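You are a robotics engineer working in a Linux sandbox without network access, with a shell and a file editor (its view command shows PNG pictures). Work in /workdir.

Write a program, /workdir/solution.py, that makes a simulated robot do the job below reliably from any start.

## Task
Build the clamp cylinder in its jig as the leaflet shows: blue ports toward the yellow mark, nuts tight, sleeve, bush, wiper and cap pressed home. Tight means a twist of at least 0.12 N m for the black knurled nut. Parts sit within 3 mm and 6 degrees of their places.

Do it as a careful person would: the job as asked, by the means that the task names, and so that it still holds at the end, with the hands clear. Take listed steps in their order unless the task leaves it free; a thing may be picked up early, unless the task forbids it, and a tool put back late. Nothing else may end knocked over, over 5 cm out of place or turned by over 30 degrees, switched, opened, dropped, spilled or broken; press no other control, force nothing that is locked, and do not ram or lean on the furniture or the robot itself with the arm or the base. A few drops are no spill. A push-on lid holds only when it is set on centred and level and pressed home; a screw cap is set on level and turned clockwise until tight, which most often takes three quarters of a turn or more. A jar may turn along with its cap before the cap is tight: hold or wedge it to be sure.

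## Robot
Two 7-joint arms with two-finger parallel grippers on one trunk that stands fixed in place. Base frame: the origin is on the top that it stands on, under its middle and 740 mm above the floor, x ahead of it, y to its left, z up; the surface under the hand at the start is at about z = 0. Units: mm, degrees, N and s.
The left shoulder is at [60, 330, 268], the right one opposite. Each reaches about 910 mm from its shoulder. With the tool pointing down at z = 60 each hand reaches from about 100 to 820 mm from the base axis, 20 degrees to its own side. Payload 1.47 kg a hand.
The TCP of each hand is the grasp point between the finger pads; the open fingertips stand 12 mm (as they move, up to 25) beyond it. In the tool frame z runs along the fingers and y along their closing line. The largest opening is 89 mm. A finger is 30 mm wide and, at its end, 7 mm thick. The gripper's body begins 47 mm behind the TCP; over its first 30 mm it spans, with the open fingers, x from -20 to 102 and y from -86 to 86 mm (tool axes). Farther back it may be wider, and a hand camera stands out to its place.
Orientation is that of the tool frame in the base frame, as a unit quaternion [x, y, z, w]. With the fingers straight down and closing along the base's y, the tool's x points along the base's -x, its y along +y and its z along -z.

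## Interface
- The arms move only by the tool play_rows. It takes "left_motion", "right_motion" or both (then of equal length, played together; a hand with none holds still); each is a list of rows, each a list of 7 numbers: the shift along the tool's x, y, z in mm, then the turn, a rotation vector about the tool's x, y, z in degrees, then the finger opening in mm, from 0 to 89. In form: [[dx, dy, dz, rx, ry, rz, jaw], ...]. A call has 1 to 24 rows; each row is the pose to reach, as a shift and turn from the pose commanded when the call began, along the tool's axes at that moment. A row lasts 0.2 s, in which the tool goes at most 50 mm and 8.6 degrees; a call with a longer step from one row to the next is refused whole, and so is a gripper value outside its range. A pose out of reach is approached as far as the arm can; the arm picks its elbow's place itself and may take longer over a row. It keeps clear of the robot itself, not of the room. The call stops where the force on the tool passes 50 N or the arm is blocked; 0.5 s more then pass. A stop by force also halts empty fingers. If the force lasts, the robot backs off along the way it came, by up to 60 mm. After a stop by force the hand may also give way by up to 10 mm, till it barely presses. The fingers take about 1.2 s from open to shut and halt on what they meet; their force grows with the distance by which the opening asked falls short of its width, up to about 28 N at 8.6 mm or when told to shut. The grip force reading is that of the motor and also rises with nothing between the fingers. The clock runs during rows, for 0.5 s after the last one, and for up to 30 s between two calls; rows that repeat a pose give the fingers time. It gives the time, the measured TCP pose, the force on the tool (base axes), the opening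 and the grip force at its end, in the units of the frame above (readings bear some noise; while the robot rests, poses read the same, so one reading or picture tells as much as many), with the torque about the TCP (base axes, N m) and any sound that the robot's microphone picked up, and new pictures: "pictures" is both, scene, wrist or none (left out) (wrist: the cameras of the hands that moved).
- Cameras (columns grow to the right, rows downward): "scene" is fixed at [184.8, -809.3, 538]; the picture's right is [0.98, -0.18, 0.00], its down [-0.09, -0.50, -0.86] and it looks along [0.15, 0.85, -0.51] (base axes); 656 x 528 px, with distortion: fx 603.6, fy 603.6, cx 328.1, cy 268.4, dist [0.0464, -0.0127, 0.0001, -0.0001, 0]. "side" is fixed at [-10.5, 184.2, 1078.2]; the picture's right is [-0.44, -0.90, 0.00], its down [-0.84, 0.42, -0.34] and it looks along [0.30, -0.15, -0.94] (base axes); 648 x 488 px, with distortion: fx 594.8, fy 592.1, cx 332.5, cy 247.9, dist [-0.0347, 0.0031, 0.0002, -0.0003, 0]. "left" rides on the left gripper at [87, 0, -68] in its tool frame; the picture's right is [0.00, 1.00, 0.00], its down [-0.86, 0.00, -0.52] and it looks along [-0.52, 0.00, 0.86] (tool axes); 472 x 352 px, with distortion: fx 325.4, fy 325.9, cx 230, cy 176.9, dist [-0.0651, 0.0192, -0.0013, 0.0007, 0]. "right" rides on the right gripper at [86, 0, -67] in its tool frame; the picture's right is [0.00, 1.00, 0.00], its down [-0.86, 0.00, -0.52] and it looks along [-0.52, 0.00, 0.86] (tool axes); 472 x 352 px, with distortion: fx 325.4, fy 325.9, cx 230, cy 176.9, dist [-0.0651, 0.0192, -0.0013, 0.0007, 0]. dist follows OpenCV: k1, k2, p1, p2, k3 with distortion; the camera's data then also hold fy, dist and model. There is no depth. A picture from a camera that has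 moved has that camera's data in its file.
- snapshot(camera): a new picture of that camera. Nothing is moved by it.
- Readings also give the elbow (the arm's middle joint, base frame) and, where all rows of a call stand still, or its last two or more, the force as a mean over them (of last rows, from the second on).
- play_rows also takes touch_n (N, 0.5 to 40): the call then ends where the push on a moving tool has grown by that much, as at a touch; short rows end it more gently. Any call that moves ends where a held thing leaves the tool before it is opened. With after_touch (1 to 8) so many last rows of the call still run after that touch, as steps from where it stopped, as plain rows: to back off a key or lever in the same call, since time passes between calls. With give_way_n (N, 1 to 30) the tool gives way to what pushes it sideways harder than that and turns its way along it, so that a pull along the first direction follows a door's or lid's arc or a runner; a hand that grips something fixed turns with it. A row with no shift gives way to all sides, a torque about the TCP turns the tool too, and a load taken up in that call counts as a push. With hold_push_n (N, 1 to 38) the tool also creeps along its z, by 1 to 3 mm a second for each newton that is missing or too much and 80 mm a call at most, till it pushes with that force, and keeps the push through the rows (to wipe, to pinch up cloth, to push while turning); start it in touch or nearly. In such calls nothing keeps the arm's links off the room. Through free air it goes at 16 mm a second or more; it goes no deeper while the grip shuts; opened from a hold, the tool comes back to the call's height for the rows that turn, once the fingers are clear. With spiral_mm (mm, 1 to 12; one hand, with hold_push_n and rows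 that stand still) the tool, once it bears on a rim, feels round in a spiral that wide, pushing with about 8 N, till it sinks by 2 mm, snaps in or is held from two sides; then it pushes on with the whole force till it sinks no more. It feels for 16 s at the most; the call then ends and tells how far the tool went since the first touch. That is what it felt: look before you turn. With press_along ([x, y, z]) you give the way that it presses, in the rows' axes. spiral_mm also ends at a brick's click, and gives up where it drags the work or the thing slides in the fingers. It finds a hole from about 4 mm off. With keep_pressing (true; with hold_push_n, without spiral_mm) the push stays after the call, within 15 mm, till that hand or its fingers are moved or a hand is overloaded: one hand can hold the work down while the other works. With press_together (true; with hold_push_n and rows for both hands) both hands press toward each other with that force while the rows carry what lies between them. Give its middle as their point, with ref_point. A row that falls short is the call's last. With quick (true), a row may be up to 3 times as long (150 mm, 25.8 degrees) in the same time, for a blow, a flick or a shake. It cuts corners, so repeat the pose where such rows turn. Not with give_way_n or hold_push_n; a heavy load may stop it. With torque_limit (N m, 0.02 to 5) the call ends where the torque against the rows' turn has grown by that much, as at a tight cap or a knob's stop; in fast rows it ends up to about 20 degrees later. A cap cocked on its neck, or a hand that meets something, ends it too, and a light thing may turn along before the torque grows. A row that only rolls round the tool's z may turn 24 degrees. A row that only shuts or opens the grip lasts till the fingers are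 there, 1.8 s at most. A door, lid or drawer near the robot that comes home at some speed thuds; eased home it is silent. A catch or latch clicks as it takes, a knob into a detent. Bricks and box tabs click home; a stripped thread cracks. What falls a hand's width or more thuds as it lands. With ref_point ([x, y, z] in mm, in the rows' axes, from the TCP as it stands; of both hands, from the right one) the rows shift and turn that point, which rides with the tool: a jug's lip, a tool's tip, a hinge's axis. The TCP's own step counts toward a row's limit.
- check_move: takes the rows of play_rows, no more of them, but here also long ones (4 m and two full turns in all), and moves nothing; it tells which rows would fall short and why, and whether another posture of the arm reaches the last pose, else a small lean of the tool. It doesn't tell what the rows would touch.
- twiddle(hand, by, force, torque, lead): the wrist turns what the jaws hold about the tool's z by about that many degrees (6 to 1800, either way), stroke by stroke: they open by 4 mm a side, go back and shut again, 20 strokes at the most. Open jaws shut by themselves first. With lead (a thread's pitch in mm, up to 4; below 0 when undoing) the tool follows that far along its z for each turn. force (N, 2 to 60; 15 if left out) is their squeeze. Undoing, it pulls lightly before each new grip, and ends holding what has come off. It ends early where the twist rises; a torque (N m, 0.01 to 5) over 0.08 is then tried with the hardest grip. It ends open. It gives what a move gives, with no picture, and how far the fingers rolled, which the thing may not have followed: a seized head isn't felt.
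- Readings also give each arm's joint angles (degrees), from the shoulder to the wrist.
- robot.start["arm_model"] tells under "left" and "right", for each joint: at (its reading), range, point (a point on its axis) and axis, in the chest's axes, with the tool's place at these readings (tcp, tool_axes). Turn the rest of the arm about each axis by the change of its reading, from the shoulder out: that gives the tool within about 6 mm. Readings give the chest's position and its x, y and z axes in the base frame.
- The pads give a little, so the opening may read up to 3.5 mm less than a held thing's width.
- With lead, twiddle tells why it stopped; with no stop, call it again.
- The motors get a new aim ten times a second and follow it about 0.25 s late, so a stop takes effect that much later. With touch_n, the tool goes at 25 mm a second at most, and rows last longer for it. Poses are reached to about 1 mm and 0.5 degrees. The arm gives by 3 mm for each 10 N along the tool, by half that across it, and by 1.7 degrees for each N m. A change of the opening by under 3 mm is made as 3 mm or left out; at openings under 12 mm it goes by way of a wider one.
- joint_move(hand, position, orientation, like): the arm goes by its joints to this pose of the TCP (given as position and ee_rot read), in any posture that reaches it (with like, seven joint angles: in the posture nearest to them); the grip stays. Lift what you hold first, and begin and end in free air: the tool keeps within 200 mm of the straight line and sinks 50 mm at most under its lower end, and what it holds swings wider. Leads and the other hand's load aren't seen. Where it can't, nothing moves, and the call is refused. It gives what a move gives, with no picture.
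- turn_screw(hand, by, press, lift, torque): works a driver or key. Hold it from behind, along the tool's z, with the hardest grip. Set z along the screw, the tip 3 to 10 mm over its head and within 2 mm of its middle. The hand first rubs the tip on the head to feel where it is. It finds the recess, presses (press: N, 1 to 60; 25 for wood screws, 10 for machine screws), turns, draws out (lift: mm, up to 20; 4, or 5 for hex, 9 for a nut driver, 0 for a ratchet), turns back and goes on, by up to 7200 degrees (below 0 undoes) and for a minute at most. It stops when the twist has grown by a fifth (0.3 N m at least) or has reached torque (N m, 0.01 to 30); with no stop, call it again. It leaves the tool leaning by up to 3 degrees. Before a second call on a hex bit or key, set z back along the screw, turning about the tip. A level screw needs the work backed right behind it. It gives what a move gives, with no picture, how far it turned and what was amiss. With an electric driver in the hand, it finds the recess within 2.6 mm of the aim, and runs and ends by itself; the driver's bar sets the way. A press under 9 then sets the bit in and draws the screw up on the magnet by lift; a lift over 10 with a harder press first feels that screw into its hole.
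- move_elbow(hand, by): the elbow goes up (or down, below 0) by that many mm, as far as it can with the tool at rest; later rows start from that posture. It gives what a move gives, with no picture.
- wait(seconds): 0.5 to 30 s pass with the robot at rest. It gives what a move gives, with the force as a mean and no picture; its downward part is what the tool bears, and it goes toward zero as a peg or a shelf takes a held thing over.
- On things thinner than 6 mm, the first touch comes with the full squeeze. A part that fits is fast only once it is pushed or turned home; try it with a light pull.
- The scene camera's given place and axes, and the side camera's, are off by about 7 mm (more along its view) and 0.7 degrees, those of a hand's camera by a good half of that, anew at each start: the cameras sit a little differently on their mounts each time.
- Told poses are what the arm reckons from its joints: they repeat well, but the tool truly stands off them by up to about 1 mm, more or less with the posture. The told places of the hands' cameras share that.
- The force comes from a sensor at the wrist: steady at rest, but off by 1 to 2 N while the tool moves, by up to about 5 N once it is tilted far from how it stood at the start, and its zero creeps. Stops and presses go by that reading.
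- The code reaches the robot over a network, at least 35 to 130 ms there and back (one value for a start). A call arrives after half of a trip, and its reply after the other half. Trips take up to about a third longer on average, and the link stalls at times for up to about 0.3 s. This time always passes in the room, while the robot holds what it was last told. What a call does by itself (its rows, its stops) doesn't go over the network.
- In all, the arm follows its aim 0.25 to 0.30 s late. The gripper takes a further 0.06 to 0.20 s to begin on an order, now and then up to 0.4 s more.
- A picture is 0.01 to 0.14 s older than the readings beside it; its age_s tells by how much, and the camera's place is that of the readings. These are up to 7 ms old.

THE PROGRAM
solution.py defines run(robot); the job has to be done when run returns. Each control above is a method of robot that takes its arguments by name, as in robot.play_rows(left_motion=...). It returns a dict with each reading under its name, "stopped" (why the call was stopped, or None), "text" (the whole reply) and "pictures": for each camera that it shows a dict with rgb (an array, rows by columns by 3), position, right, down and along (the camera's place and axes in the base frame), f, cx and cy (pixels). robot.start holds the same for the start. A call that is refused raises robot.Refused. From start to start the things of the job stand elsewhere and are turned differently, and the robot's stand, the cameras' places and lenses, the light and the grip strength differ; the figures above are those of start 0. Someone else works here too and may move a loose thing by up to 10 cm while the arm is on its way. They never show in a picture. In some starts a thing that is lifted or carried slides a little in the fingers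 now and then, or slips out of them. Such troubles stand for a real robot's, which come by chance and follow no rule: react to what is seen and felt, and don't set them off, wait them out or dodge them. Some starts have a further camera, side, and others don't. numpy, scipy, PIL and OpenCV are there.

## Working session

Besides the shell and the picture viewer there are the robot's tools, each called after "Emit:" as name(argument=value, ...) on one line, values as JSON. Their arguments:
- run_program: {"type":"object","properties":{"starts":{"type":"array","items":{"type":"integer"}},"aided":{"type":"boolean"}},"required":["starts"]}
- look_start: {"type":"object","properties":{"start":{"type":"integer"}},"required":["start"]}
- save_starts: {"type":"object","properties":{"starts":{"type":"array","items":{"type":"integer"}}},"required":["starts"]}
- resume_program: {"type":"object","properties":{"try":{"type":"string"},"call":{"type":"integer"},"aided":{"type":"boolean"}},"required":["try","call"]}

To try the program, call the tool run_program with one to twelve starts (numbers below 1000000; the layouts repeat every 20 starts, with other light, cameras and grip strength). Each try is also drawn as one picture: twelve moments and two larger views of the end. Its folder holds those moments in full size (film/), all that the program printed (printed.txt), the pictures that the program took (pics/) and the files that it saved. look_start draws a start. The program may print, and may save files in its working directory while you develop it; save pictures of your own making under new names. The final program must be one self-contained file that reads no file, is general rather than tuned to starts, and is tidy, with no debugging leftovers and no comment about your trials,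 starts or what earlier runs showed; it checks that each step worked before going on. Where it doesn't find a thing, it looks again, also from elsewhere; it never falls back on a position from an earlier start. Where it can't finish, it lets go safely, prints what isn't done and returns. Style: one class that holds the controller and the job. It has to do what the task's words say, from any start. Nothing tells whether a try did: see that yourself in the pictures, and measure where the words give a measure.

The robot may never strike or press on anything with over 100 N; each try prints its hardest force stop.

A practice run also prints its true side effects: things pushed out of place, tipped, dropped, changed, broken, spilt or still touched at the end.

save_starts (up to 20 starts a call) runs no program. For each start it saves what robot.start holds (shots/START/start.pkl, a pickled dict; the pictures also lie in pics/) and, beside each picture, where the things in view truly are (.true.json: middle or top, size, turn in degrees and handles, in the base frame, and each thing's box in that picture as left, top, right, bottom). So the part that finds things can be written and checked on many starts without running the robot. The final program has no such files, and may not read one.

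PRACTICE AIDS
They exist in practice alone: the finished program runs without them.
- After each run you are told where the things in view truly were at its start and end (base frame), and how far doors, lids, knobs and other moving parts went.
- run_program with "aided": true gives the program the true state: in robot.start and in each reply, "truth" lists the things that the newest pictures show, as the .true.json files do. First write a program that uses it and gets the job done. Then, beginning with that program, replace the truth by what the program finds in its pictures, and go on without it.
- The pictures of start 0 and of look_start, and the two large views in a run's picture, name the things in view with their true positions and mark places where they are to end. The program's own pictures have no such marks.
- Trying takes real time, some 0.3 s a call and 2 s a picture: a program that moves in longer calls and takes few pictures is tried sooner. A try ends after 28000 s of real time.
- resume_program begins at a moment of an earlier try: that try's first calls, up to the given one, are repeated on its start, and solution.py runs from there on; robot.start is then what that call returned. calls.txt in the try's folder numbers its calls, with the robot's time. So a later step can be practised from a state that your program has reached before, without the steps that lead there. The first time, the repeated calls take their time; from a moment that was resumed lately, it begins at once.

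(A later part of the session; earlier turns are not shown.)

```bash
cd /workdir; cat src/60_class.py; cat devaid.py; cat tmp/full.py; cat build.py
```

```text
class Unfinished(Exception):
    """A step that could not be done."""


class Lost(Exception):
    """The part has left the fingers."""


class CylinderBuilder:
    """The controller of both arms, and the job."""

    def __init__(self, robot):
        self.robot = robot
        self.state = dict(robot.start)
        self.arms = {hand: self.arm_model(hand) for hand in HANDS}
        self.aim = {hand: self.pose(hand) for hand in HANDS}
        self.jaw = dict.fromkeys(HANDS, OPEN)
        self.parked = set()
        self.refused = {hand: np.zeros((0, 7)) for hand in HANDS}  # postures that an arm did not get to
        self.mount = {hand: np.zeros(6) for hand in HANDS}
        self.balance = {}
        self.jig = None
        self.jig_by = {}  # the jig's middle as each hand's camera sees it
        self.views = []  # the latest pictures of the bench
        self.furniture = Record(floors=[], solids=[], spots=[], leaflets=[])
        self.bare = np.zeros((0, 3))  # points at which the bench was seen to be bare
        self.loose, self.built, self.held = [], [], None
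        self.snaps = 0

    def arm_model(self, hand):
        model = self.robot.start["arm_model"][hand]
        return Record(at=np.array(model["at"]), range=np.array(model["range"]),
                      point=np.array(model["point"]), axis=np.array([unit(a) for a in model["axis"]]),
                      tcp=np.array(model["tcp"]), tool=np.array(model["tool_axes"]).T,
                      chest=np.array(self.robot.start["chest position"]))

    # ------------------------------------------------------------ readings

    def call(self, control, **arguments):
        reply = getattr(self.robot, control)(**arguments)
        self.state.update(reply)
        self.snaps += "snap" in str(reply.get("heard", ""))
        held = self.held
        if held and ("left the tool" in str(reply["stopped"]) or self.opening(held.hand) < held.width - 4):
            self.aim[held.hand] = self.pose(held.hand)
            raise Lost
        return reply

    def pose(self, hand):
        return (np.array(self.state[f"{hand}_position"], float),
                Rotation.from_quat(self.state[f"{hand}_ee_rot"]).as_matrix())

    def force(self, hand):
        return np.array(self.state[f"{hand}_force"], float)

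    def opening(self, hand):
        return self.state[f"{hand}_grip_width"]

    # ------------------------------------------------------------ motion

    def play(self, hand, poses, **options):
        """Takes the tool through the poses; tells whether it got to the last one."""
        for first in range(0, len(poses), 24):
            batch = poses[first:first + 24]
            origin, axes = self.aim[hand]
            rows = [[*(axes.T @ (p - origin)).tolist(),
                     *Rotation.from_matrix(axes.T @ r).as_rotvec(degrees=True).tolist(), self.jaw[hand]]
                    for p, r in batch]
            reply = self.call("play_rows", **{f"{hand}_motion": rows}, **options)
            position, reached = self.pose(hand)
            miss = Rotation.from_matrix(reached.T @ batch[-1][1]).magnitude()
            slack = 6 + np.linalg.norm(self.force(hand))
            if reply["stopped"] or np.linalg.norm(position - batch[-1][0]) > slack or miss > 0.07:
                self.aim[hand] = (position, batch[-1][1] if miss < 0.015 else reached)
                return False
            self.aim[hand] = batch[-1]
        return True

    def move(self, hand, position=None, axes=None, step=40.0, **options):
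        """A straight move, `step` mm to the row."""
        start, start_axes = self.aim[hand]
        shift = np.zeros(3) if position is None else np.asarray(position, float) - start
        turn = np.zeros(3) if axes is None else Rotation.from_matrix(start_axes.T @ axes).as_rotvec()
        count = max(1, math.ceil(np.linalg.norm(shift) / step), math.ceil(np.linalg.norm(turn) / 0.14))
        shares = np.arange(1, count + 1) / count
        return self.play(hand, [(start + s * shift, start_axes @ Rotation.from_rotvec(s * turn).as_matrix())
                                for s in shares], **options)

    def shift(self, hand, by, **options):
        return self.move(hand, self.aim[hand][0] + by, **options)

    def feel(self, hand, position, limit=4.0, step=4.0):
        """A slow move that ends at a touch; tells whether the way was free."""
        rest = self.force(hand)
        for _ in range(6):
            if self.move(hand, position, step=step, touch_n=limit):
                return np.linalg.norm(self.force(hand) - rest) < limit + 1
            if not self.state["stopped"]:
                break
            self.shift(hand, min(1.0, np.linalg.norm(position - self.aim[hand][0]))
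                       * unit(position - self.aim[hand][0]))
            if np.linalg.norm(self.force(hand) - rest) > min(0.5 * limit, 2.0):
                break
        return False

    def grip(self, hand, opening):
        self.jaw[hand] = float(np.clip(opening, 0, OPEN))
        self.move(hand)

    def posture(self, hand):
        return np.array(self.state[f"{hand}_joint angles"], float)

    def carried(self, hand):
        """Points on the hand and on what it holds, in the tool frame."""
        points = gripper_points(self.jaw[hand])
        if self.held and self.held.hand == hand:
            kind = PARTS[self.held.name]
            hull = cylinder(1.4 * kind.radius, -kind.height / 2, kind.height / 2, 12)
            points = np.vstack([points, hull @ self.held.axes.T + self.held.position])
        return points

    def high_over(self, hand, position, axes, posture):
        """A place over the given one from which the arm can swing across everything, and its posture."""
        tallest = max([130] + [solid[7] for part in self.loose + self.built for solid in solids_of(part)])
        height = max(position[2], tallest + 55 - (self.carried(hand) @ axes[2]).min())
        inward = heading(bearing(self.arms[hand].point[0] - position))
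        tops = np.array([at_height(position, height) + pull * inward for pull in (0, 30, 60, 100, 150, -60)])
        angles, costs, _ = postures_for(self.arms[hand], tops, np.array([axes] * len(tops)), [posture] * len(tops))
        first = np.argmax(np.isfinite(costs))
        return tops[first], angles[first]

    def rise(self, hand):
        position, axes = self.aim[hand]
        top, _ = self.high_over(hand, position, axes, self.posture(hand))
        if apart(top, position) > 1:
            self.move(hand, at_height(position, min(top[2], position[2] + 80)))
        if top[2] > position[2] + 1:
            self.move(hand, top)

    def joint_move(self, hand, position, axes, posture):
        try:
            self.call("joint_move", hand=hand, position=np.asarray(position, float).tolist(),
                      orientation=Rotation.from_matrix(axes).as_quat().tolist(), like=posture.tolist())
        except self.robot.Refused:
            return False
        arrived = np.linalg.norm(self.pose(hand)[0] - position) < 5
        self.aim[hand] = (np.asarray(position, float), axes) if arrived else self.pose(hand)
        return arrived

    def swing(self, hand, position, axes, posture, detours=2):
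        """A move by the joints high over the bench, by a detour where the direct way is not open."""
        arm = self.arms[hand]
        path = np.linspace(self.posture(hand), posture, 17)
        _, _, places, frames = forward_kinematics(arm, path)
        gaps = clearance(self.carried(hand), places, frames, self.obstacles(), 30)
        if gaps.min() >= min(gaps[0], gaps[-1], 25) - 2 and self.joint_move(hand, position, axes, posture):
            return True
        if detours == 0:
            return False
        out = places[8] - at_height(arm.point[0], places[8, 2])
        via = at_height(arm.point[0], max(places[8, 2], 360)) + unit(out) * np.clip(np.linalg.norm(out), 300, 440)
        angles, costs, _ = inverse_kinematics(arm, via[None], frames[8:9], path[8:9])
        via, angles = (via, angles[0]) if np.isfinite(costs[0]) else (places[8], path[8])
        return (self.swing(hand, via, frames[8], angles, detours - 1)
                and self.swing(hand, position, axes, posture, detours - 1))

    def come_down(self, hand, position, axes, posture):
        """Brings the tool to a pose from above; tells whether it got there."""
        other = HANDS[1 - HANDS.index(hand)]
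        if other not in self.parked:
            self.park(other)
        self.parked.discard(hand)
        self.rise(hand)
        top, high_posture = self.high_over(hand, position, axes, posture)
        if self.swing(hand, top, axes, high_posture) and (np.linalg.norm(top - position) < 1
                                                          or self.move(hand, position)):
            return True
        self.refused[hand] = np.vstack([self.refused[hand], posture])
        return False

    def doubt(self, hand, posture):
        """An extra cost for a posture like those that the arm did not get to."""
        return 4 * ramp(np.abs(self.refused[hand] - posture).max(1), 60, 15).sum()

    def go_over(self, options, height):
        """Brings a hand to `height(option)` over the best option that it gets to; gives that one, or None."""
        options = list(options)
        for _ in range(min(len(options), 6)):
            option = min(options, key=lambda option: option.cost + self.doubt(option.hand, option.posture))
            options.remove(option)
            if self.come_down(option.hand, option.position + UP * height(option), option.axes, option.posture):
                return option
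        return None

    def park(self, hand):
        """Takes a hand out of the way, high up at its own side."""
        self.rise(hand)
        arm = self.arms[hand]
        side = np.sign(arm.point[0, 1])
        for azimuth in (50, 30, 70, 10):
            position = at_height(arm.point[0], 330) + 320 * heading(side * azimuth)
            axes = tool_axes(side * (azimuth + 60))
            if self.swing(hand, position, axes, inverse_kinematics(arm, position[None], axes[None])[0][0]):
                break
        self.parked.add(hand)

    # ------------------------------------------------------------ looking

    def view_of(self, picture, camera):
        """A picture, colour-balanced and with its camera's true place."""
        view = make_view(picture, camera)
        colour = bench_colour(view)
        if colour is not None:
            tint = self.balance.get(camera, WOOD / colour)
            self.balance[camera] = (tint * WOOD.sum() / (tint @ colour)).astype(np.float32)
        view.image *= self.balance.get(camera, 1.0)
        if camera in HANDS:
            view.tool, view.opening = self.pose(camera), self.opening(camera)
            view.told_origin = view.tool[0] + view.tool[1] @ CAMERA_PLACE
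            remount(view, self.mount[camera])
        view.blocked = finger_mask(view)
        return view

    def look(self, camera):
        return self.view_of(self.robot.snapshot(camera=camera)["pictures"][camera], camera)

    def look_at(self, point, distance, hands=HANDS, leans=(31, 15, 0, -15), yaws=None):
        """A picture of the point from about that far, by whichever hand and turn suits best."""
        options = []
        for hand in hands:
            turns = [(yaw, lean) for yaw in (range(0, 360, 15) if yaws is None else yaws) for lean in leans]
            frames = np.array([tool_axes(*turn) for turn in turns])
            positions = point - frames @ (CAMERA_PLACE + distance * CAMERA_AIM)
            angles, costs, _ = postures_for(self.arms[hand], positions, frames)
            costs += np.abs(angles - self.posture(hand)).max(1) / 300 + 0.3 * (hand in self.parked)
            costs[clearance(gripper_points(OPEN), positions, frames, self.obstacles(), 30) < 25] = np.inf
            costs += [abs(lean - leans[0]) / 40 for _, lean in turns]
            options += [Record(hand=hand, cost=cost, position=position, axes=axes, posture=posture)
                        for cost, position, axes, posture in zip(costs, positions, frames, angles) if np.isfinite(cost)]
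        option = self.go_over(options, lambda _: 0)
        if option is None:
            return None
        if self.jaw[option.hand] < OPEN:
            self.grip(option.hand, OPEN)
        return self.look(option.hand)

    def find_jig(self):
        """The jig's rough place, from the pictures of the start or else by searching the bench."""
        sightings = [spot_jig(self.view_of(picture, camera))
                     for camera, picture in self.robot.start["pictures"].items()]
        places = [(380, 100), (380, -150), (380, 350), (600, 0), (380, -400), (200, 0)]
        while True:
            score, middle, yaw = max(sightings, key=lambda s: s[0])
            if score > 0.6:
                view = self.look_at(at_height(middle, JIG_TOP), 380)
                score, middle, yaw = spot_jig(view) if view else (0, None, None)
                if score > 0.7:
                    self.jig = Record(middle=middle, yaw=yaw)
                    return view
            if not places:
                raise Unfinished("the jig was not found")
            view = self.look_at(at_height(places.pop(0), 0), 430)
            sightings = [spot_jig(view) if view else (0, None, None)]

    def on_jig(self, x, y, z=0.0):
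        """A point given in the jig's own axes; the yellow mark lies toward its -x."""
        return self.jig.middle + turn_z(self.jig.yaw) @ [x, y, z]

    def survey(self):
        """Pictures of the whole bench round the jig, and closer ones of the jig by each hand."""
        views = [self.find_jig()]
        spots = [self.on_jig(x, y) for x in (-140, 110) for y in (-340, -115, 115, 340)]
        for hand in sorted(HANDS, key=lambda h: h in self.parked):
            shoulder, other = (self.arms[h].point[0] for h in (hand, HANDS[1 - HANDS.index(hand)]))
            base_yaw = bearing(self.jig.middle - shoulder) + np.sign(shoulder[1]) * 95
            for turn, lean, distance in ((-45, 0, 290), (0, 31, 280), (45, 10, 290)):
                views.append(self.look_at(self.on_jig(-10, 0, JIG_TOP), distance, [hand], (lean, lean - 10),
                                          base_yaw + turn + np.array([0, 10, -10])))
            own = [spot for spot in spots if apart(spot, shoulder) <= apart(spot, other)]
            for spot in sorted(own, key=lambda s: abs(s[1] - self.jig.middle[1])):
                views.append(self.look_at(spot, 420, [hand]) or self.look_at(spot, 520))
        views = [view for view in views if view]
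        found = [calibrate([view for view in views if view.camera == hand], self.jig) for hand in HANDS]
        self.mount = {hand: mount for hand, (mount, _, _) in zip(HANDS, found)}
        self.jig_by = {hand: middle for hand, (_, middle, _) in zip(HANDS, found)}
        self.jig = Record(middle=(found[0][1] + found[1][1]) / 2, yaw=(found[0][2] + found[1][2]) / 2)
        return views

import pickle, time, sys, traceback, os
np.set_printoptions(precision=1,suppress=True,linewidth=200)
class _P(pickle.Pickler):
    def reducer_override(self,o):
        if isinstance(o,SimpleNamespace):
            d=dict(vars(o))
            if 'image' in d:
                d['scale']=max(1,d['image'].max()/255); d['image']=cv2.imencode('.png',(d['image']/d['scale']).round().astype(np.uint8),[cv2.IMWRITE_PNG_COMPRESSION,1])[1]; d.pop('blocked',None)
            return (SimpleNamespace,(),d)
        return NotImplemented
def dump(name,obj):
    with open(name+'.pkl','wb') as f: _P(f).dump(obj)
def undump(path):
    made=[]
    def mk():
        made.append(Record()); return made[-1]
    class U(pickle.Unpickler):
        def find_class(self,m,n): return mk if n=='SimpleNamespace' else super().find_class(m,n)
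    o=U(open(path,'rb')).load()
    for v in made:
        if hasattr(v,'image'):
            v.image=v.image.astype(np.float32) if v.image.ndim==3 else cv2.imdecode(v.image,1).astype(np.float32)*np.float32(v.scale)
            if not hasattr(v,'blocked'): v.blocked=finger_mask(v)
    return o
def L(*a):
    with open('log.txt','a') as f: print(*a,file=f)
def show(b,h,tag=''):
    l=b.state; p,R=b.pose(h)
    L('   ',tag,'t',l['time'],p,'e',(p-b.aim[h][0]).round(1),'F',l[h+'_force'],'T',l[h+'_ft_torque'],'w',l[h+'_grip_width'],(l['stopped'] or '')[:60])
class Counter:
    """counts robot calls"""
    def __init__(s,r,n=0): s._r=r; s.n=n; s.start=r.start; s.Refused=r.Refused
    def __getattr__(s,k):
        f=getattr(s._r,k)
        def g(**a):
            s.n+=1
            try: return f(**a)
            except s.Refused as e:
                L('      REFUSED',k,str(e)[:110]); raise
        return g
TNAME={'end cover':'end cover','piston rod':'piston rod','black gasket':'gasket','blue piston seal':'blue seal','white guide ring':'white ring','dark piston plate':'piston plate','cylinder barrel':'barrel','rod cover':'rod cover','brass cushion sleeve':'sleeve','bronze rod bush':'bush','green wiper ring':'wiper','red thread cap':'cap','black knurled nut':'nut'}
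def brief(a):
    if isinstance(a,SimpleNamespace):
        if hasattr(a,'image'): return f'view{getattr(a,"k","")}'
        if hasattr(a,'lean'): return f'grasp({getattr(a,"hand","")} yaw{a.yaw:.0f} lean{a.lean} aside{a.aside} d{a.depth:.1f} o{a.opening} c{a.cost:.1f})'
        if hasattr(a,'name') and hasattr(a,'position'): return f'{a.name}@{a.position} z{a.axes[:,2].round(2).tolist()}'
        if hasattr(a,'name'): return a.name
        return '{'+' '.join(f'{k}={brief(v)}' for k,v in vars(a).items() if k not in('axes','posture','seat'))+'}'
    if callable(a): return 'fn'
    if isinstance(a,(list,tuple)): return '['+','.join(map(brief,a[:4]))+']'
    if isinstance(a,(float,np.floating)): return f'{a:.2f}'
    if isinstance(a,np.ndarray) and a.size>7: return 'arr'
    return str(a)
QUIET={'call','pose','force','opening','play','move','shift','grip','posture','carried','high_over','rise','view_of','look','on_jig','arm_bases','things','obstacles','missing','seat','ways_to_seat','ways_aside','in_reach','arm_model','joint_move','swing','still_held','build','roll','doubt','go_over','grasp_to_move','shielded'}
class Dev(CylinderBuilder):
    stack=[]; nview=0; keep=True; cpu=0
    def call(s,control,**k):
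        try: r=super().call(control,**k)
        except Lost:
            L('      LOST',s.state['time'],control,s.state['stopped'],s.held.name,s.pose(s.held.hand)[0],s.opening(s.held.hand),s.state.get('heard')); raise
        if r.get('heard'): L('      HEARD',r['time'],r.get('heard'))
        if r.get('stopped') and 'as much as was asked' not in r['stopped'] : L('      STOPPED',r['time'],control,r['stopped'][:100])
        return r
    def look(s,camera):
        r=s.robot.snapshot(camera=camera); v=s.view_of(r['pictures'][camera],camera)
        v.truth=r.get('truth'); v.tag='/'.join(s.stack); v.time=s.state['time']; v.k=Dev.nview; Dev.nview+=1
        v.step=len(s.built)
        if s.keep and 'survey' not in s.stack:
            os.makedirs('v',exist_ok=True)
            dump(f'v/{v.k:03d}',dict(view=v,held=s.held,loose=s.loose,built=s.built,jig=s.jig,jig_by=s.jig_by,floors=s.furniture.floors))
            T=''
            if v.truth and s.jig:
                T=' '.join(f"{TNAME.get(t['name'],t['name'])[:7]}{(np.array(t['centre'])-s.jig.middle).round(1).tolist()}t{t['tilt']:.0f}" for t in v.truth if apart(t['centre'],s.jig.middle)<45 and (t['centre'][2]>100 or s.built and TNAME.get(t['name'])==s.built[-1].name))
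            L('  '*len(s.stack)+f'look {v.k} {camera}',T)
        return v
    def cp(s,name):
        d={k:v for k,v in vars(s).items() if k not in('robot','views')}
        d['state']={k:v for k,v in d['state'].items() if k!='pictures'}
        dump(f'cp_{s.robot.n}',d); L('CP',name,'call',s.robot.n,'t',s.state['time'])
        if not os.path.exists('views.pkl'): dump('views',s.views)
    def clear_jig(s):
        s.cp('clear'); return super().clear_jig()
    def install(s,step):
        s.cp(step.name); return super().install(step)
def _wrap(name):
    f=getattr(Dev,name)
    def g(s,*a,**k):
        quiet='survey' in s.stack or name in('come_down','park','feel','measure')
        ind='  '*len(s.stack)
        if not quiet: L(f'{ind}{name}({", ".join(map(brief,a))}) t{s.state["time"]:.0f}')
        if name=='measure_held': s.nom=s.held.position.copy(),s.held.axes.copy()
        s.stack.append(name); c=time.process_time()
        try: r=f(s,*a,**k)
        finally: s.stack.pop()
        if name=='feel': show(s,a[0],ind+f'feel->{r} to {a[1]}')
        elif name=='measure':
            T=[t for t in (a[1].truth or []) if TNAME.get(t['name'])==a[0].name]; e=min([a[0].position-t['centre'] for t in T]+[np.full(3,99.)],key=np.linalg.norm)
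            L(ind+'measure',r,brief(a[0]),f'm{s.last_fit.match:.2f} n{s.last_fit.seen} err',e)
        elif name=='measure_held':
            h=s.held; v=a[0]; F=s.last_fit; T=[t for t in v.truth or [] if TNAME.get(t['name'])==h.name]
            t=min(T,key=lambda t:np.linalg.norm(t['centre']-v.tool[0]),default=None)
            L(ind+f'HELD {h.name} m{F.match:.2f} fit',F.position-s.nom[0],'pitch',Rotation.from_matrix(F.axes@s.nom[1].T).as_rotvec(degrees=True)[1].round(1),'true',t and (v.tool[1].T@(t['centre']-v.tool[0])-s.nom[0]),t and t['tilt'])
        elif name=='come_down' and not r: L(ind+'come_down FAILED',a[0],a[1])
        elif not quiet and (r is not None): L(f'{ind}{name} -> {brief(r)} cpu{time.process_time()-c:.1f}')
        return r
    setattr(Dev,name,g)
for _n,_f in list(vars(CylinderBuilder).items()):
    if callable(_f) and not _n.startswith('_') and _n not in QUIET: _wrap(_n)
def restore(robot,folder,call,cls=None):
    cls=cls or Dev
    b=cls.__new__(cls); vars(b).update(undump(f'/workdir/runs/{folder}/cp_{call}.pkl')); b.views=undump(f'/workdir/runs/{folder}/views.pkl')
    b.robot=Counter(robot,call); b.state.update(robot.start); return b
def guarded(b,f):
    try: f(); print('DONE t',b.state['time'])
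    except Exception as e:
        L(traceback.format_exc()); print('FAIL t',b.state['time'],len(b.built),repr(e)[:200],traceback.format_exc().splitlines()[-3:-1] if not isinstance(e,Unfinished) else '')
def run(robot):
    b=Dev(Counter(robot))
    guarded(b,b.build)
import sys,glob
src=''.join(open(f).read() for f in sorted(glob.glob('/workdir/src/*.py')))
open('/workdir/work.py','w').write(src)
if len(sys.argv)>1: src+='\n\n'+open('/workdir/devaid.py').read()+'\n\n'+open(sys.argv[1]).read()
open('/workdir/solution.py','w').write(src)
compile(src,'solution.py','exec')
print(len(src.splitlines()),'lines')
```

```bash
cd /workdir; sed -n 1,270p src/70_job.py
```

```text
    # ------------------------------------------------------------ keeping track of the bench

    def arm_bases(self):
        return ([prism(self.arms[hand].point[0], 0, 0, 0, 68, 0, 60) for hand in HANDS]
                + [prism(self.arms[hand].point[0], 0, 0, 0, 60, 0, 200) for hand in HANDS]
                + [prism((20, 0), 0, 0, 0, 58, 0, 200)])

    def things(self, without=None):
        """The solids of everything that stands on the bench."""
        parts = [part for part in self.loose + self.built if part is not without]
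        return self.furniture.floors + self.furniture.solids + [s for part in parts for s in solids_of(part)]

    def obstacles(self, without=None):
        return self.things(without) + self.arm_bases()

    def missing(self):
        """How many parts of each name have not been located."""
        known = [part.name for part in self.loose + self.built + [self.held] if part]
        return {name: kind.count - known.count(name) for name, kind in PARTS.items()}

    def add_parts(self, views, *window):
        """Takes note of the missing parts that the views show; doubtful ones get a closer look."""
        known = self.arm_bases() + [solid for part in self.loose + self.built for solid in solids_of(part)]
        found = find_parts(views, self.missing(), self.furniture, known, *window)
        for part in found:
            part.either_end, part.oriented, part.failures = part.name in ("nut", "sleeve"), False, []
            settled = refit(best_views(views, part.position), part, self.furniture.floors)
            if settled.match > part.match - 0.15:
                part.position, part.axes = settled.position, settled.axes
        self.loose += found
        for part in found:
            if part.quality < 0.95:
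                view = self.look_at(part.position, 240, leans=(15, 0, 31))
                if view and not self.measure(part, view):
                    self.loose.remove(part)
                    self.furniture.spots.append(prism(part.position, 0, 0, 0, 4, *[part.position[2]] * 2))

    def take_stock(self):
        self.views = self.survey()
        self.furniture = find_furniture(self.views, self.jig)
        plan = Plan(self.views, (100, -600), (700, 600), 5.0)
        self.bare = plan.points[ndimage.uniform_filter(plan.layer("wood", 0), 9) > 0.9]
        self.add_parts(self.views)
        self.search(self.jig.middle, lambda: not any(self.missing().values()))

    def search(self, near, satisfied):
        """Looks for missing parts from more and more places, round a point first."""
        spots = [self.on_jig(x, y) for x in (-250, -60, 130, 320) for y in range(-600, 601, 200)]
        spots = [at_height(near, 0)] * 2 + sorted(spots, key=lambda spot: apart(spot, near))
        views = []
        for k, spot in enumerate(spot for spot in spots if spot[0] > 0):
            if satisfied():
                return
            side = np.arange(0, 180, 15) + 180 * (k % 2)
            view = (self.look_at(spot, 330, leans=(15, 31, 0, -15), yaws=side)
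                    or self.look_at(spot, 440, leans=(0, 15, 31, -15, 50)))
            if view:
                views.append(view)
                self.add_parts(views[-4:], spot[:2] - 260, spot[:2] + 260)

    def measure(self, part, view, may_be_hidden=False):
        """Refines a loose part's pose from a close view; tells whether it is there."""
        views = copies([view])
        hide_solids(views, self.furniture.spots[:6], 1.0)
        found = refit(views, part, self.furniture.floors)
        self.last_fit = found
        if found.match < 0.3 or found.seen < 12:
            return may_be_hidden
        part.position, part.axes = found.position, found.axes
        return True

    def orient(self, part):
        """Finds a cover's port, or the cap's open end, and turns the part's axes accordingly."""
        kind = PARTS[part.name]
        if part.oriented or not (kind.period or part.name == "cap"):
            return
        views = list(self.views)
        turns = ([turn_z(90 * quarter) for quarter in range(4)] if kind.period
                 else [np.eye(3), np.diag([1.0, -1, -1])])
        for attempt in range(2 * len(turns) + 1):
            verdicts = [shows_mark(views, part, part.axes @ turn) for turn in turns]
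            if True in verdicts or (verdicts.count(None) == 1 and len(turns) == 2):
                part.axes = part.axes @ turns[verdicts.index(True in verdicts or None)]
                part.oriented = True
                return
            unseen = [turn for turn, verdict in zip(turns, verdicts) if verdict is None] or turns
            middle, normal = marked_face(part, part.axes @ unseen[attempt % len(unseen)])
            view = self.look_at(middle, 230, leans=(0, -15, 15, -30), yaws=bearing(-normal) + np.arange(-45, 46, 15))
            if view and not self.measure(part, view):
                self.lose_sight_of(part)
                return
            views += [view] if view else []
        raise Unfinished(f"it could not be seen which way round the {part.name} lies")

    # ------------------------------------------------------------ planning

    def seat(self, step, corner=(0, 0, 0)):
        """The step's part as it is to sit; a cover's x runs through its port."""
        position = self.on_jig(*corner) + UP * (step.foot + PARTS[step.name].height / 2)
        return Record(name=step.name, position=position, axes=turn_z(self.jig.yaw + 180), corner=np.array(corner))

    def ways_to_seat(self, held, step, without=None):
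        """The ways to let go of the held part over its place in the cylinder."""
        corners = [(0, 0, 0)]
        if step.name == "nut":
            taken = [tuple(part.corner) for part in self.built]
            corners = [corner for corner in map(tuple, TIE_RODS) if corner not in taken]
        releases = []
        for seat in (self.seat(step, corner) for corner in corners):
            if PARTS[step.name].period:
                frames = [seat.axes @ held.axes.T]
            else:
                frames = [frame for end in ((1, -1) if held.either_end else (1,))
                          for frame in frames_for(held, end, self.jig.yaw + np.arange(0, 360, 15))]
            for release in list_releases(held, frames, seat.position, self.obstacles(without), step.drops):
                release.seat = seat
                releases.append(release)
        return releases

    def ways_aside(self, held, upside_down, upright, near, without=None):
        """The ways to set the held part down on a free piece of the bench; never upside down if it can lie."""
        kind, solids = PARTS[held.name], self.obstacles(without)[1:]
        room = np.minimum(distances(self.bare, solids).min(1), np.linalg.norm(self.bare - self.jig.middle, axis=1) - 90)
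        room = room - max(kind.radius, 0 if upright else kind.height / 2)
        shoulders = np.array([self.arms[hand].point[0] for hand in HANDS])
        spans = np.linalg.norm(self.bare[:, None] - shoulders, axis=2)
        costs = (np.maximum(75 - room, 0) / 20 + np.linalg.norm(self.bare - near, axis=1) / 400
                 + np.maximum(spans.max(1) - 620, 0) / 150 + np.maximum(300 - spans.min(1), 0) / 50)
        costs[room < 15] = np.inf
        releases = []
        for _ in range(4):
            spot, cost = self.bare[costs.argmin()], costs.min()
            costs[np.linalg.norm(self.bare - spot, axis=1) < 70] = np.inf
            for end, extra in ((0, 0), (-1, 6)) if upside_down else ((int(upright), 0),):
                middle = spot + UP * (kind.height / 2 if end else kind.radius)
                for release in list_releases(held, frames_for(held, end, range(0, 360, 30)), middle,
                                             self.obstacles(without), (0, 2, 5)):
                    release.cost += cost + extra
                    releases.append(release)
        return releases

    def in_reach(self, hand, stations, without=None):
        """The stations that the hand reaches, each with its posture and whole cost, the best first."""
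        if not stations:
            return []
        costs, postures = reach_costs(self.arms[hand], stations, self.things(without))
        options = [Record(**{**vars(station), "hand": hand, "posture": posture, "cost": station.cost + cost})
                   for station, cost, posture in zip(stations, costs, postures) if np.isfinite(station.cost + cost)]
        return sorted(options, key=lambda option: option.cost)

    def choose_grasp(self, part, onward, spare=False):
        """The best grasp of a part from which `onward(held)` has a way to go on; None if there is none."""
        distinct = {}
        for grasp in list_grasps(part, self.furniture.floors, self.obstacles(part), spare):
            distinct.setdefault((grasp.yaw, grasp.lean, grasp.aside), grasp)
        grasps = [grasp for hand in HANDS for grasp in self.in_reach(hand, list(distinct.values()), part)]
        for grasp in grasps:
            grasp.cost += self.doubt(grasp.hand, grasp.posture)
            grasp.cost += sum(0.7 * (hand == grasp.hand) + 3 * (abs(wrap(yaw - grasp.yaw)) < 20 and lean == grasp.lean)
                              for hand, yaw, lean in part.failures)
        best, least, onward_costs = None, np.inf, {}
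        round_and_upright = abs(part.axes[2, 2]) > 0.8 and not PARTS[part.name].period
        for grasp in sorted(grasps, key=lambda grasp: grasp.cost):
            if best and grasp.cost > least - min(onward_costs.values()) + 1:
                break
            key = (grasp.hand, grasp.lean, grasp.aside, 0 if round_and_upright else grasp.yaw)
            if key not in onward_costs:
                held = held_as(part, grasp.position, grasp.axes, grasp.closed)
                onward_costs[key] = min([release.cost + self.doubt(grasp.hand, release.posture)
                                         for release in self.in_reach(grasp.hand, onward(held), part)] + [np.inf])
            if grasp.cost + onward_costs[key] < least:
                best, least = grasp, grasp.cost + onward_costs[key]
        return best

    # ------------------------------------------------------------ picking and setting down

    def lose_sight_of(self, part):
        """Looks for a part that isn't where it was."""
        self.loose.remove(part)
        self.search(part.position, lambda: not self.missing()[part.name])
        for other in self.loose:
            if other.name == part.name and apart(other.position, part.position) < 8:
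                other.failures = part.failures

    def pick(self, part, grasp):
        """Takes a part, measuring it again on the way down; tells whether the hand holds it."""
        hand, point = grasp.hand, grip_point(part)
        near = max(40, max(solid[7] for solid in solids_of(part)) + 20 - point[2] + grasp.depth)
        lengthwise = 0 if abs(part.axes[2, 2]) > 0.8 else 2
        planned_yaw = grasp.yaw - bearing(part.axes[:, lengthwise])
        part.failures.append((hand, grasp.yaw, grasp.lean))
        for height in (near + 55, near):
            position, axes = grasp_pose(part, grasp)
            if height > near and grasp.lean < -20:
                view = self.look_at(point, 220, [hand], (0, -15, 15))
            elif height > near or grasp.lean < -20:
                if not self.come_down(hand, position + UP * height, axes, grasp.posture):
                    return False
                view = self.look(hand)
            else:
                self.jaw[hand] = grasp.opening
                self.move(hand, position + UP * height, axes, step=20)
                view = self.look(hand)
            if view and not self.measure(part, view, grasp.lean < -20 and height == near):
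                self.lose_sight_of(part)
                return False
            yaw, grasp.yaw = grasp.yaw, planned_yaw + bearing(part.axes[:, lengthwise])
            if apart(grip_point(part), point) > 6 or abs(wrap(grasp.yaw - yaw)) > 20:
                part.failures.pop()
                return False
        position, axes = grasp_pose(part, grasp)
        self.grip(hand, grasp.opening)
        self.move(hand, position + UP * 25, axes, step=10)
        swing = finger_reach(grasp.closed) - finger_reach(grasp.opening)
        self.feel(hand, position - UP * grasp.flat * (swing + 4), 3.0 if grasp.flat else 5.0)
        if self.pose(hand)[0][2] - position[2] > (0 if grasp.flat else 2.5):
            return False
        if grasp.flat:
            self.move(hand, self.pose(hand)[0] + UP * (0.3 + swing / 2))
        _, width, _, squeeze = GRIPS[part.name]
        self.grip(hand, squeeze)
        self.move(hand)
        if not (squeeze - 1 if part.name == "gasket" else width - 6) < self.opening(hand) < grasp.width + 2.5:
            self.grip(hand, grasp.opening + 6)
            return False
        self.held = held_as(part, *self.pose(hand), self.opening(hand))
        self.held.position[1] = 0
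        self.held.hand, self.held.oriented, self.held.came_from = hand, part.oriented, part.position
        self.loose.remove(part)
        self.look(hand)
        self.shift(hand, UP * 15, step=8)
        return True

    def find_lost(self):
        """Looks for the part that has left the fingers, first right below them."""
        held, self.held = self.held, None
        self.search(self.pose(held.hand)[0], lambda: not self.missing()[held.name])

    def let_go(self, opening):
        """Opens the hand; gives the part at the place where it was let go."""
        held, self.held = self.held, None
        position, axes = self.pose(held.hand)
        self.grip(held.hand, opening)
        self.move(held.hand)
        return Record(name=held.name, position=position + axes @ held.position, axes=axes @ held.axes,
                      either_end=held.either_end, oriented=held.oriented, failures=[])

    def put_aside(self, upside_down, upright):
        """Sets the held part down on the bench."""
        held, hand = self.held, self.held.hand
        options = self.in_reach(hand, self.ways_aside(held, upside_down, upright, held.came_from))
        release = self.go_over(options, lambda _: 20)
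        if release is None:
            raise Unfinished(f"no free place was found for the {held.name}")
        self.feel(hand, release.position - UP * 1.5, 3.0)
        part = self.let_go(release.opening)
        part.position[2] -= release.drop
        self.loose.append(part)
        self.shift(hand, UP * 20, step=10)

    def grasp_to_move(self, part):
        lie = part.axes[2, 2] < -0.8, part.axes[2, 2] > 0.8
        return self.choose_grasp(part, lambda held: self.ways_aside(held, *lie, part.position, part), spare=True)

    def move_aside(self, part):
        """Moves a loose part to a free place; tells whether there was a way to try it."""
        grasp = self.grasp_to_move(part)
        try:
            if grasp and self.pick(part, grasp):
                self.put_aside(part.axes[2, 2] < -0.8, part.axes[2, 2] > 0.8)
```

```bash
cd /workdir; sed -n 271,530p src/70_job.py
```

```text
        except Lost:
            self.find_lost()
        return grasp is not None

    def free_up(self, part):
        """Moves a neighbour that keeps the hand off a part; tells whether there was one."""
        for other in sorted(self.loose, key=lambda other: apart(other.position, part.position)):
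            if other is not part and apart(other.position, part.position) < 150:
                self.loose.remove(other)
                helps = self.grasp_to_move(part)
                self.loose.append(other)
                if helps and self.move_aside(other):
                    return True
        return False

    def shielded(self, part):
        """Whether the cylinder would cover a loose part, or leave no easy way to take it."""
        if distances(self.jig.middle, solids_of(part)).min() < 62:
            return True
        if part.name == "end cover" or apart(part.position, self.jig.middle) > 200:
            return False
        fixed = self.furniture.floors + self.furniture.solids + self.arm_bases()
        grasps = list_grasps(part, self.furniture.floors, fixed + [prism(self.jig.middle, self.jig.yaw, 29, 29, 2, 0, 159)])
        return not any(option.cost < 3 for hand in HANDS for option in self.in_reach(hand, grasps[:150], part))

    def clear_jig(self):
        """Takes away the parts that lie on the jig or so near that the cylinder would shield them."""
        judged = {}
        for _ in range(24):
            judged.update({part: self.shielded(part) for part in self.loose if part not in judged})
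            in_the_way = sorted((part for part in self.loose if judged[part] and len(part.failures) < 4),
                                key=lambda part: (len(part.failures), -part.position[2]))
            if not any(map(self.move_aside, in_the_way)) and not any(map(self.free_up, in_the_way)):
                break
        if any(distances(self.jig.middle, solids_of(part)).min() < 43 for part in self.loose):
            raise Unfinished("the jig could not be cleared")

    def fetch(self, step):
        """Gets the step's part into a hand so that it can be put in; tells whether that is done."""
        if not any(part.name == step.name for part in self.loose):
            self.search(self.jig.middle, lambda: any(part.name == step.name for part in self.loose))
        parts = sorted((part for part in self.loose if part.name == step.name),
                       key=lambda part: (len(part.failures), part.either_end, apart(part.position, self.jig.middle)))
        if not parts:
            raise Unfinished(f"the {step.name} was not found")
        for part in parts:
            self.orient(part)
            if part not in self.loose:
                return False
            grasp = self.choose_grasp(part, lambda held: self.ways_to_seat(held, step, part))
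            if grasp:
                return self.pick(part, grasp)
        if not any(map(self.move_aside, parts)) and not any(map(self.free_up, parts)):
            raise Unfinished(f"no way was found to take hold of the {step.name}")
        return False

    # ------------------------------------------------------------ putting parts in

    def lower(self, hand, goal, slack):
        """Lowers the held part, feeling round for the way where it is held up; gives how far above the goal it ends."""
        across = self.aim[hand][1][:, 1]
        ahead = np.cross(across, UP)
        centre, lowest, tries = np.array(goal), np.inf, 0
        target = centre
        while tries < len(FEELS):
            rest = self.force(hand)
            self.feel(hand, target)
            left = self.pose(hand)[0][2] - goal[2]
            if left < slack:
                break
            if left < lowest - 3:
                centre, lowest, tries = target, left, 0
            push = at_height(self.force(hand) - rest, 0)
            if np.linalg.norm(push) > 2 and tries < 4:
                target = target + 0.7 * unit(push)
            else:
                target = centre + FEELS[tries][0] * ahead + FEELS[tries][1] * across
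            tries += 1
            self.shift(hand, UP * 3)
            self.move(hand, at_height(target, self.aim[hand][0][2]))
        return left

    def insert(self, step):
        """Puts the held part into its place; tells whether it sits there."""
        held, hand = self.held, self.held.hand
        rise = step.entry - step.foot
        release = self.go_over(self.in_reach(hand, self.ways_to_seat(held, step)), lambda way: rise + 22 - way.drop)
        if release is None:
            up = (self.aim[hand][1] @ held.axes)[2, 2]
            self.put_aside(up < -0.8, up > 0.8)
            return False
        if (release.axes @ held.axes)[2, 2] < 0:
            held.axes = held.axes @ np.diag([1.0, -1, -1])
        self.measure_held(self.look(hand))
        seat = release.seat
        axes = squared(release.axes, held, seat)
        home = seat.position + self.jig_by[hand] - self.jig.middle - axes @ held.position
        self.move(hand, home + UP * (rise + 5), axes, step=10)
        left = self.lower(hand, home + UP * (release.drop - 2 * (release.drop == 0)), step.slack)
        if left >= step.slack or (step.name == "nut" and left < 2.3):
            self.feel(hand, at_height(self.aim[hand][0], home[2] + rise + 5), 15.0, 6.0)
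            if left < step.slack:
                held.axes, held.either_end = held.axes @ np.diag([1.0, -1, -1]), False
            self.put_aside(False, step.name != "nut")
            return False
        self.let_go(release.opening)
        self.shift(hand, UP * 12, step=6)
        self.built.append(seat)
        if step.name != "nut":
            self.inspect(hand, seat)
        return True

    def measure_held(self, view):
        held = self.held
        found = fit([in_tool_frame(view)], held_bodies(held), held.position, held.axes, (2, 0.5, 2, 0.5, 3, 0.5), (14, 7, 3, 2))
        self.last_fit = found
        if found.match < 0.2:
            raise Lost

    def inspect(self, hand, seat):
        """A picture of a part in the cylinder."""
        self.rise(hand)
        if self.aim[hand][1][2, 2] < -0.95:
            return self.look(hand)
        return self.look_at(seat.position, 260, leans=(0, 15, -15))

    # ------------------------------------------------------------ pressing and screwing

    def station(self, poses):
        """Brings whichever hand suits best over one of the (position, axes, opening) poses; gives that one."""
        options = []
        for hand in HANDS:
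            offset = self.jig_by[hand] - self.jig.middle
            stations = [Record(position=position + offset, axes=axes, opening=opening, cost=0.5 * (hand in self.parked))
                        for position, axes, opening in poses]
            for station in stations:
                gap = clearance(GRIPPER_BODY, station.position[None], station.axes[None], self.obstacles())
                station.cost += crowding(gap)[0]
            options += self.in_reach(hand, stations)
        option = self.go_over(options, lambda option: max(30, 195 - option.position[2]))
        if option is None:
            raise Unfinished("the cylinder could not be reached")
        self.grip(option.hand, option.opening)
        return option

    def push_down(self, hand, force):
        """Presses straight down for a moment, giving way to the sides."""
        axes = self.aim[hand][1]
        self.call("play_rows", **{f"{hand}_motion": [[0, 0, 0, 0, 0, 0, self.jaw[hand]]] * 8}, hold_push_n=force,
                  press_along=(axes.T @ -UP).tolist(), give_way_n=1)

    def press_home(self, step, snaps_before):
        """Presses a part down with the fingertips until it snaps in."""
        top = self.on_jig(0, 0, step.foot + PARTS[step.name].height + 1.2)
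        if step.name == "sleeve":
            frames = [tool_axes(self.jig.yaw + turn, -35) for turn in range(45, 360, 90)]
            poses = [(top - axes @ [14, 0, finger_reach(13.5) - 1], axes, 13.5) for axes in frames]
        else:
            opening = 0 if step.name == "cap" else 14
            poses = [(top + UP * finger_reach(opening), tool_axes(self.jig.yaw + turn), opening)
                     for turn in range(0, 360, 90)]
        for _ in range(3):
            if self.snaps > snaps_before:
                return
            station = self.station(poses)
            hand = station.hand
            self.look(hand)
            self.feel(hand, station.position + UP * 6, 3.0)
            self.feel(hand, station.position - UP * 4, 3.0, 1.5)
            for force in (10, 18, 26, 34):
                if self.snaps == snaps_before:
                    self.push_down(hand, force)
            self.shift(hand, UP * 30, step=6)
            self.aim[hand] = self.pose(hand)
        if self.snaps == snaps_before:
            raise Unfinished(f"the {step.name} did not snap home")

    def over_nut(self, nut, height):
        """Brings open fingers down round a nut whose middle is at that height; gives the hand."""
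        tangent = bearing(nut.position - self.jig.middle)
        position = at_height(nut.position, height + 21)
        station = self.station([(position, tool_axes(tangent + turn), 22) for turn in (0, 180)])
        self.look(station.hand)
        if not self.feel(station.hand, station.position):
            raise Unfinished("the fingers did not get round a nut")
        return station.hand

    def roll(self, hand, angle, **options):
        """Rolls the tool clockwise, following the thread."""
        position, axes = self.aim[hand]
        shares = np.arange(1, math.ceil(abs(angle) / 23.9) + 1) / math.ceil(abs(angle) / 23.9)
        return self.play(hand, [(position, axes @ turn_z(angle * share)) for share in shares], **options)

    def run_down(self, nut):
        """Spins a nut down until it nearly bears on the cover."""
        hand = self.over_nut(nut, NUT_CAUGHT)
        self.roll(hand, -60)
        stroke = ([[0, 0, 0, 0, 0, 0, 13]] + [[0, 0, k / 15, 0, 0, 24 * k, 13] for k in (1, 2, 3, 4, 5, 5)]
                  + [[0, 0, 1 / 3, 0, 0, 24 * k, 21] for k in (5, 4, 3, 2, 1, 0)])
        for _ in range(17):
            if self.call("play_rows", **{f"{hand}_motion": stroke}, torque_limit=0.08)["stopped"]:
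                break
        self.aim[hand] = self.pose(hand)
        self.grip(hand, 22)
        self.shift(hand, UP * 25, step=10)

    def tighten(self, nut):
        """Turns a nut until the twist is well over what is asked; gives how far it still went."""
        hand, rolled = self.over_nut(nut, nut.position[2] + 0.5), 0
        for _ in range(5):
            reply = self.call("twiddle", hand=hand, by=540, force=15, torque=0.2, lead=1)
            rolled += reply.get("fingers rolled", 0)
            if "torque asked for" in str(reply["stopped"]):
                break
        else:
            raise Unfinished("a nut did not get tight")
        self.aim[hand] = self.pose(hand)
        self.grip(hand, 22)
        self.shift(hand, UP * 25, step=10)
        return rolled

    def tighten_all(self):
        """Tightens the nuts crosswise, and goes round again as long as one of them gives."""
        nuts = [part for corner in TIE_RODS for part in self.built if np.array_equal(part.corner, corner)]
        for _ in range(3):
            if max([self.tighten(nut) for nut in nuts]) < 40:
                return

    # ------------------------------------------------------------ the job

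    def install(self, step):
        for _ in range(14):
            snaps = self.snaps
            try:
                if self.fetch(step) and self.insert(step):
                    break
            except Lost:
                self.find_lost()
        else:
            raise Unfinished(f"the {step.name} could not be put in")
        if step.pressed:
            self.press_home(step, snaps)
        if step.name == "nut":
            self.run_down(self.built[-1])
            if [part.name for part in self.built].count("nut") == 4:
                self.tighten_all()

    def build(self):
        self.take_stock()
        self.clear_jig()
        for step in STEPS:
            self.install(step)
        for hand in HANDS:
            self.park(hand)
```

Emit:
resume_program(try="042_start10", call=105, aided=true)

```text
start 10: the program ran to its end; ended at 348 s after 137 calls; force stops 0; side effects: none; picture: runs/047_start10/film.png
truly, at the start (base frame, mm): end cover middle [452.0, 128.0, 59.0], turned 139.0 degrees; piston rod middle [331.0, 156.0, 64.0], turned -71.0 degrees; black gasket middle [462.0, 361.0, 28.0], turned -88.0 degrees; black gasket middle [465.0, 277.0, 28.0], turned -88.0 degrees; blue piston seal middle [372.0, 358.0, 29.0], turned -88.0 degrees; white guide ring middle [375.0, 274.0, 29.0], turned -88.0 degrees; dark piston plate middle [552.0, 364.0, 29.0], turned -88.0 degrees; cylinder barrel middle [275.0, 46.0, 28.0], turned -5.0 degrees; rod cover middle [542.0, -100.0, 14.0], turned 158.0 degrees; brass cushion sleeve middle [536.0, 8.0, 7.0], turned -136.0 degrees; bronze rod bush middle [301.0, -88.0, 12.0], turned -131.0 degrees; green wiper ring middle [491.0, -300.0, 30.0], turned -96.0 degrees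; red thread cap middle [227.0, -317.0, 9.0], turned -56.0 degrees; black knurled nut middle [228.0, -24.0, 8.0], turned -36.0 degrees; black knurled nut middle [447.0, -150.0, 8.0], turned 141.0 degrees; black knurled nut middle [405.0, -247.0, 26.0], turned 114.0 degrees
truly, at the end (base frame, mm): end cover middle [400.0, 0.0, 69.0], turned -90.0 degrees; piston rod middle [399.0, -1.0, 91.0], turned -130.0 degrees; black gasket middle [462.0, 361.0, 28.0], turned -88.0 degrees; black gasket middle [399.0, 0.0, 32.0], turned -82.0 degrees; blue piston seal middle [399.0, -1.0, 47.0], turned -84.0 degrees; white guide ring middle [399.0, -1.0, 53.0], turned -76.0 degrees; dark piston plate middle [552.0, 364.0, 29.0], turned -88.0 degrees; cylinder barrel middle [275.0, 46.0, 28.0], turned -5.0 degrees; rod cover middle [542.0, -100.0, 14.0], turned 158.0 degrees; brass cushion sleeve middle [536.0, 8.0, 7.0], turned -136.0 degrees; bronze rod bush middle [301.0, -88.0, 12.0], turned -131.0 degrees; green wiper ring middle [491.0, -300.0, 30.0], turned -96.0 degrees; red thread cap middle [227.0, -317.0, 9.0], turned -56.0 degrees; black knurled nut middle [228.0, -24.0, 8.0], turned -36.0 degrees; black knurled nut middle [323.0, -185.0, 7.0], turned 30.0 degrees; black knurled nut middle [405.0, -247.0, 26.0], turned 114.0 degrees
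gasket true [-0.  4.  5.] 12 flat m0.32 best m0.63 t12 az-97 [0. 2. 4.]
['1.5', '1.5', '1.5', '1.5', '1.5', '1.5', '1.5', '1.5']
a 7.196529868019297 touch [-0.2 -0.1  0.1] [-0.1  0.  -0.1]
free
   [ 0.1 -1.2  0.2] [-0.2 -0.3 -0.1]
gasket true [-0.  4.  5.] 12 flat m0.31 best m0.64 t12 az-95 [0. 4. 5.]
['1.5', '1.5', '1.5', '1.5', '1.5', '1.5', '1.5', '1.5']
a 5.337667515573912 touch [-0.2  0.2  0.3] [ 0.2  0.3 -0.1]
free
   [ 0.3 -1.6 -0.8] [ 0.2 -0.2 -0.7]
gasket true [-0.  4.  5.] 12 flat m0.41 best m0.62 t12 az-94 [0. 4. 5.]
['1.5', '1.5', '1.5', '1.5', '1.5', '1.5', '1.5', '1.5']
a 4.291303260477889 touch [-0.1 -0.3  0. ] [-0.5 -0.7 -0.5]
free
   [ 0.  -1.1 -0.1] [-0.1 -0.3 -0.4]
blue seal true [-0. -1.  7.] 23 flat m0.19 best m0.84 t24 az105 [ 0. -1.  7.]
['3.0', '3.0', '3.0', '3.0', '3.0', '3.0', '3.0', '3.0']
a -14.628109353723914 touch [0.6 0.4 9.1] [-2.5  1.2  1.4]
free
   [0.3 1.1 4.4] [-2.4  0.3  0.3]
free
   [-1.2  3.3  0.8] [-2.4  0.4  0.3]
blue seal true [-1. -1.  0.] 0 flat m0.80 best m0.41 t16 az34 [-1.  0.  5.]
white ring true [-1. -1.  0.] 0 flat m0.79 best m0.36 t15 az-89 [-0.  2.  5.]
```

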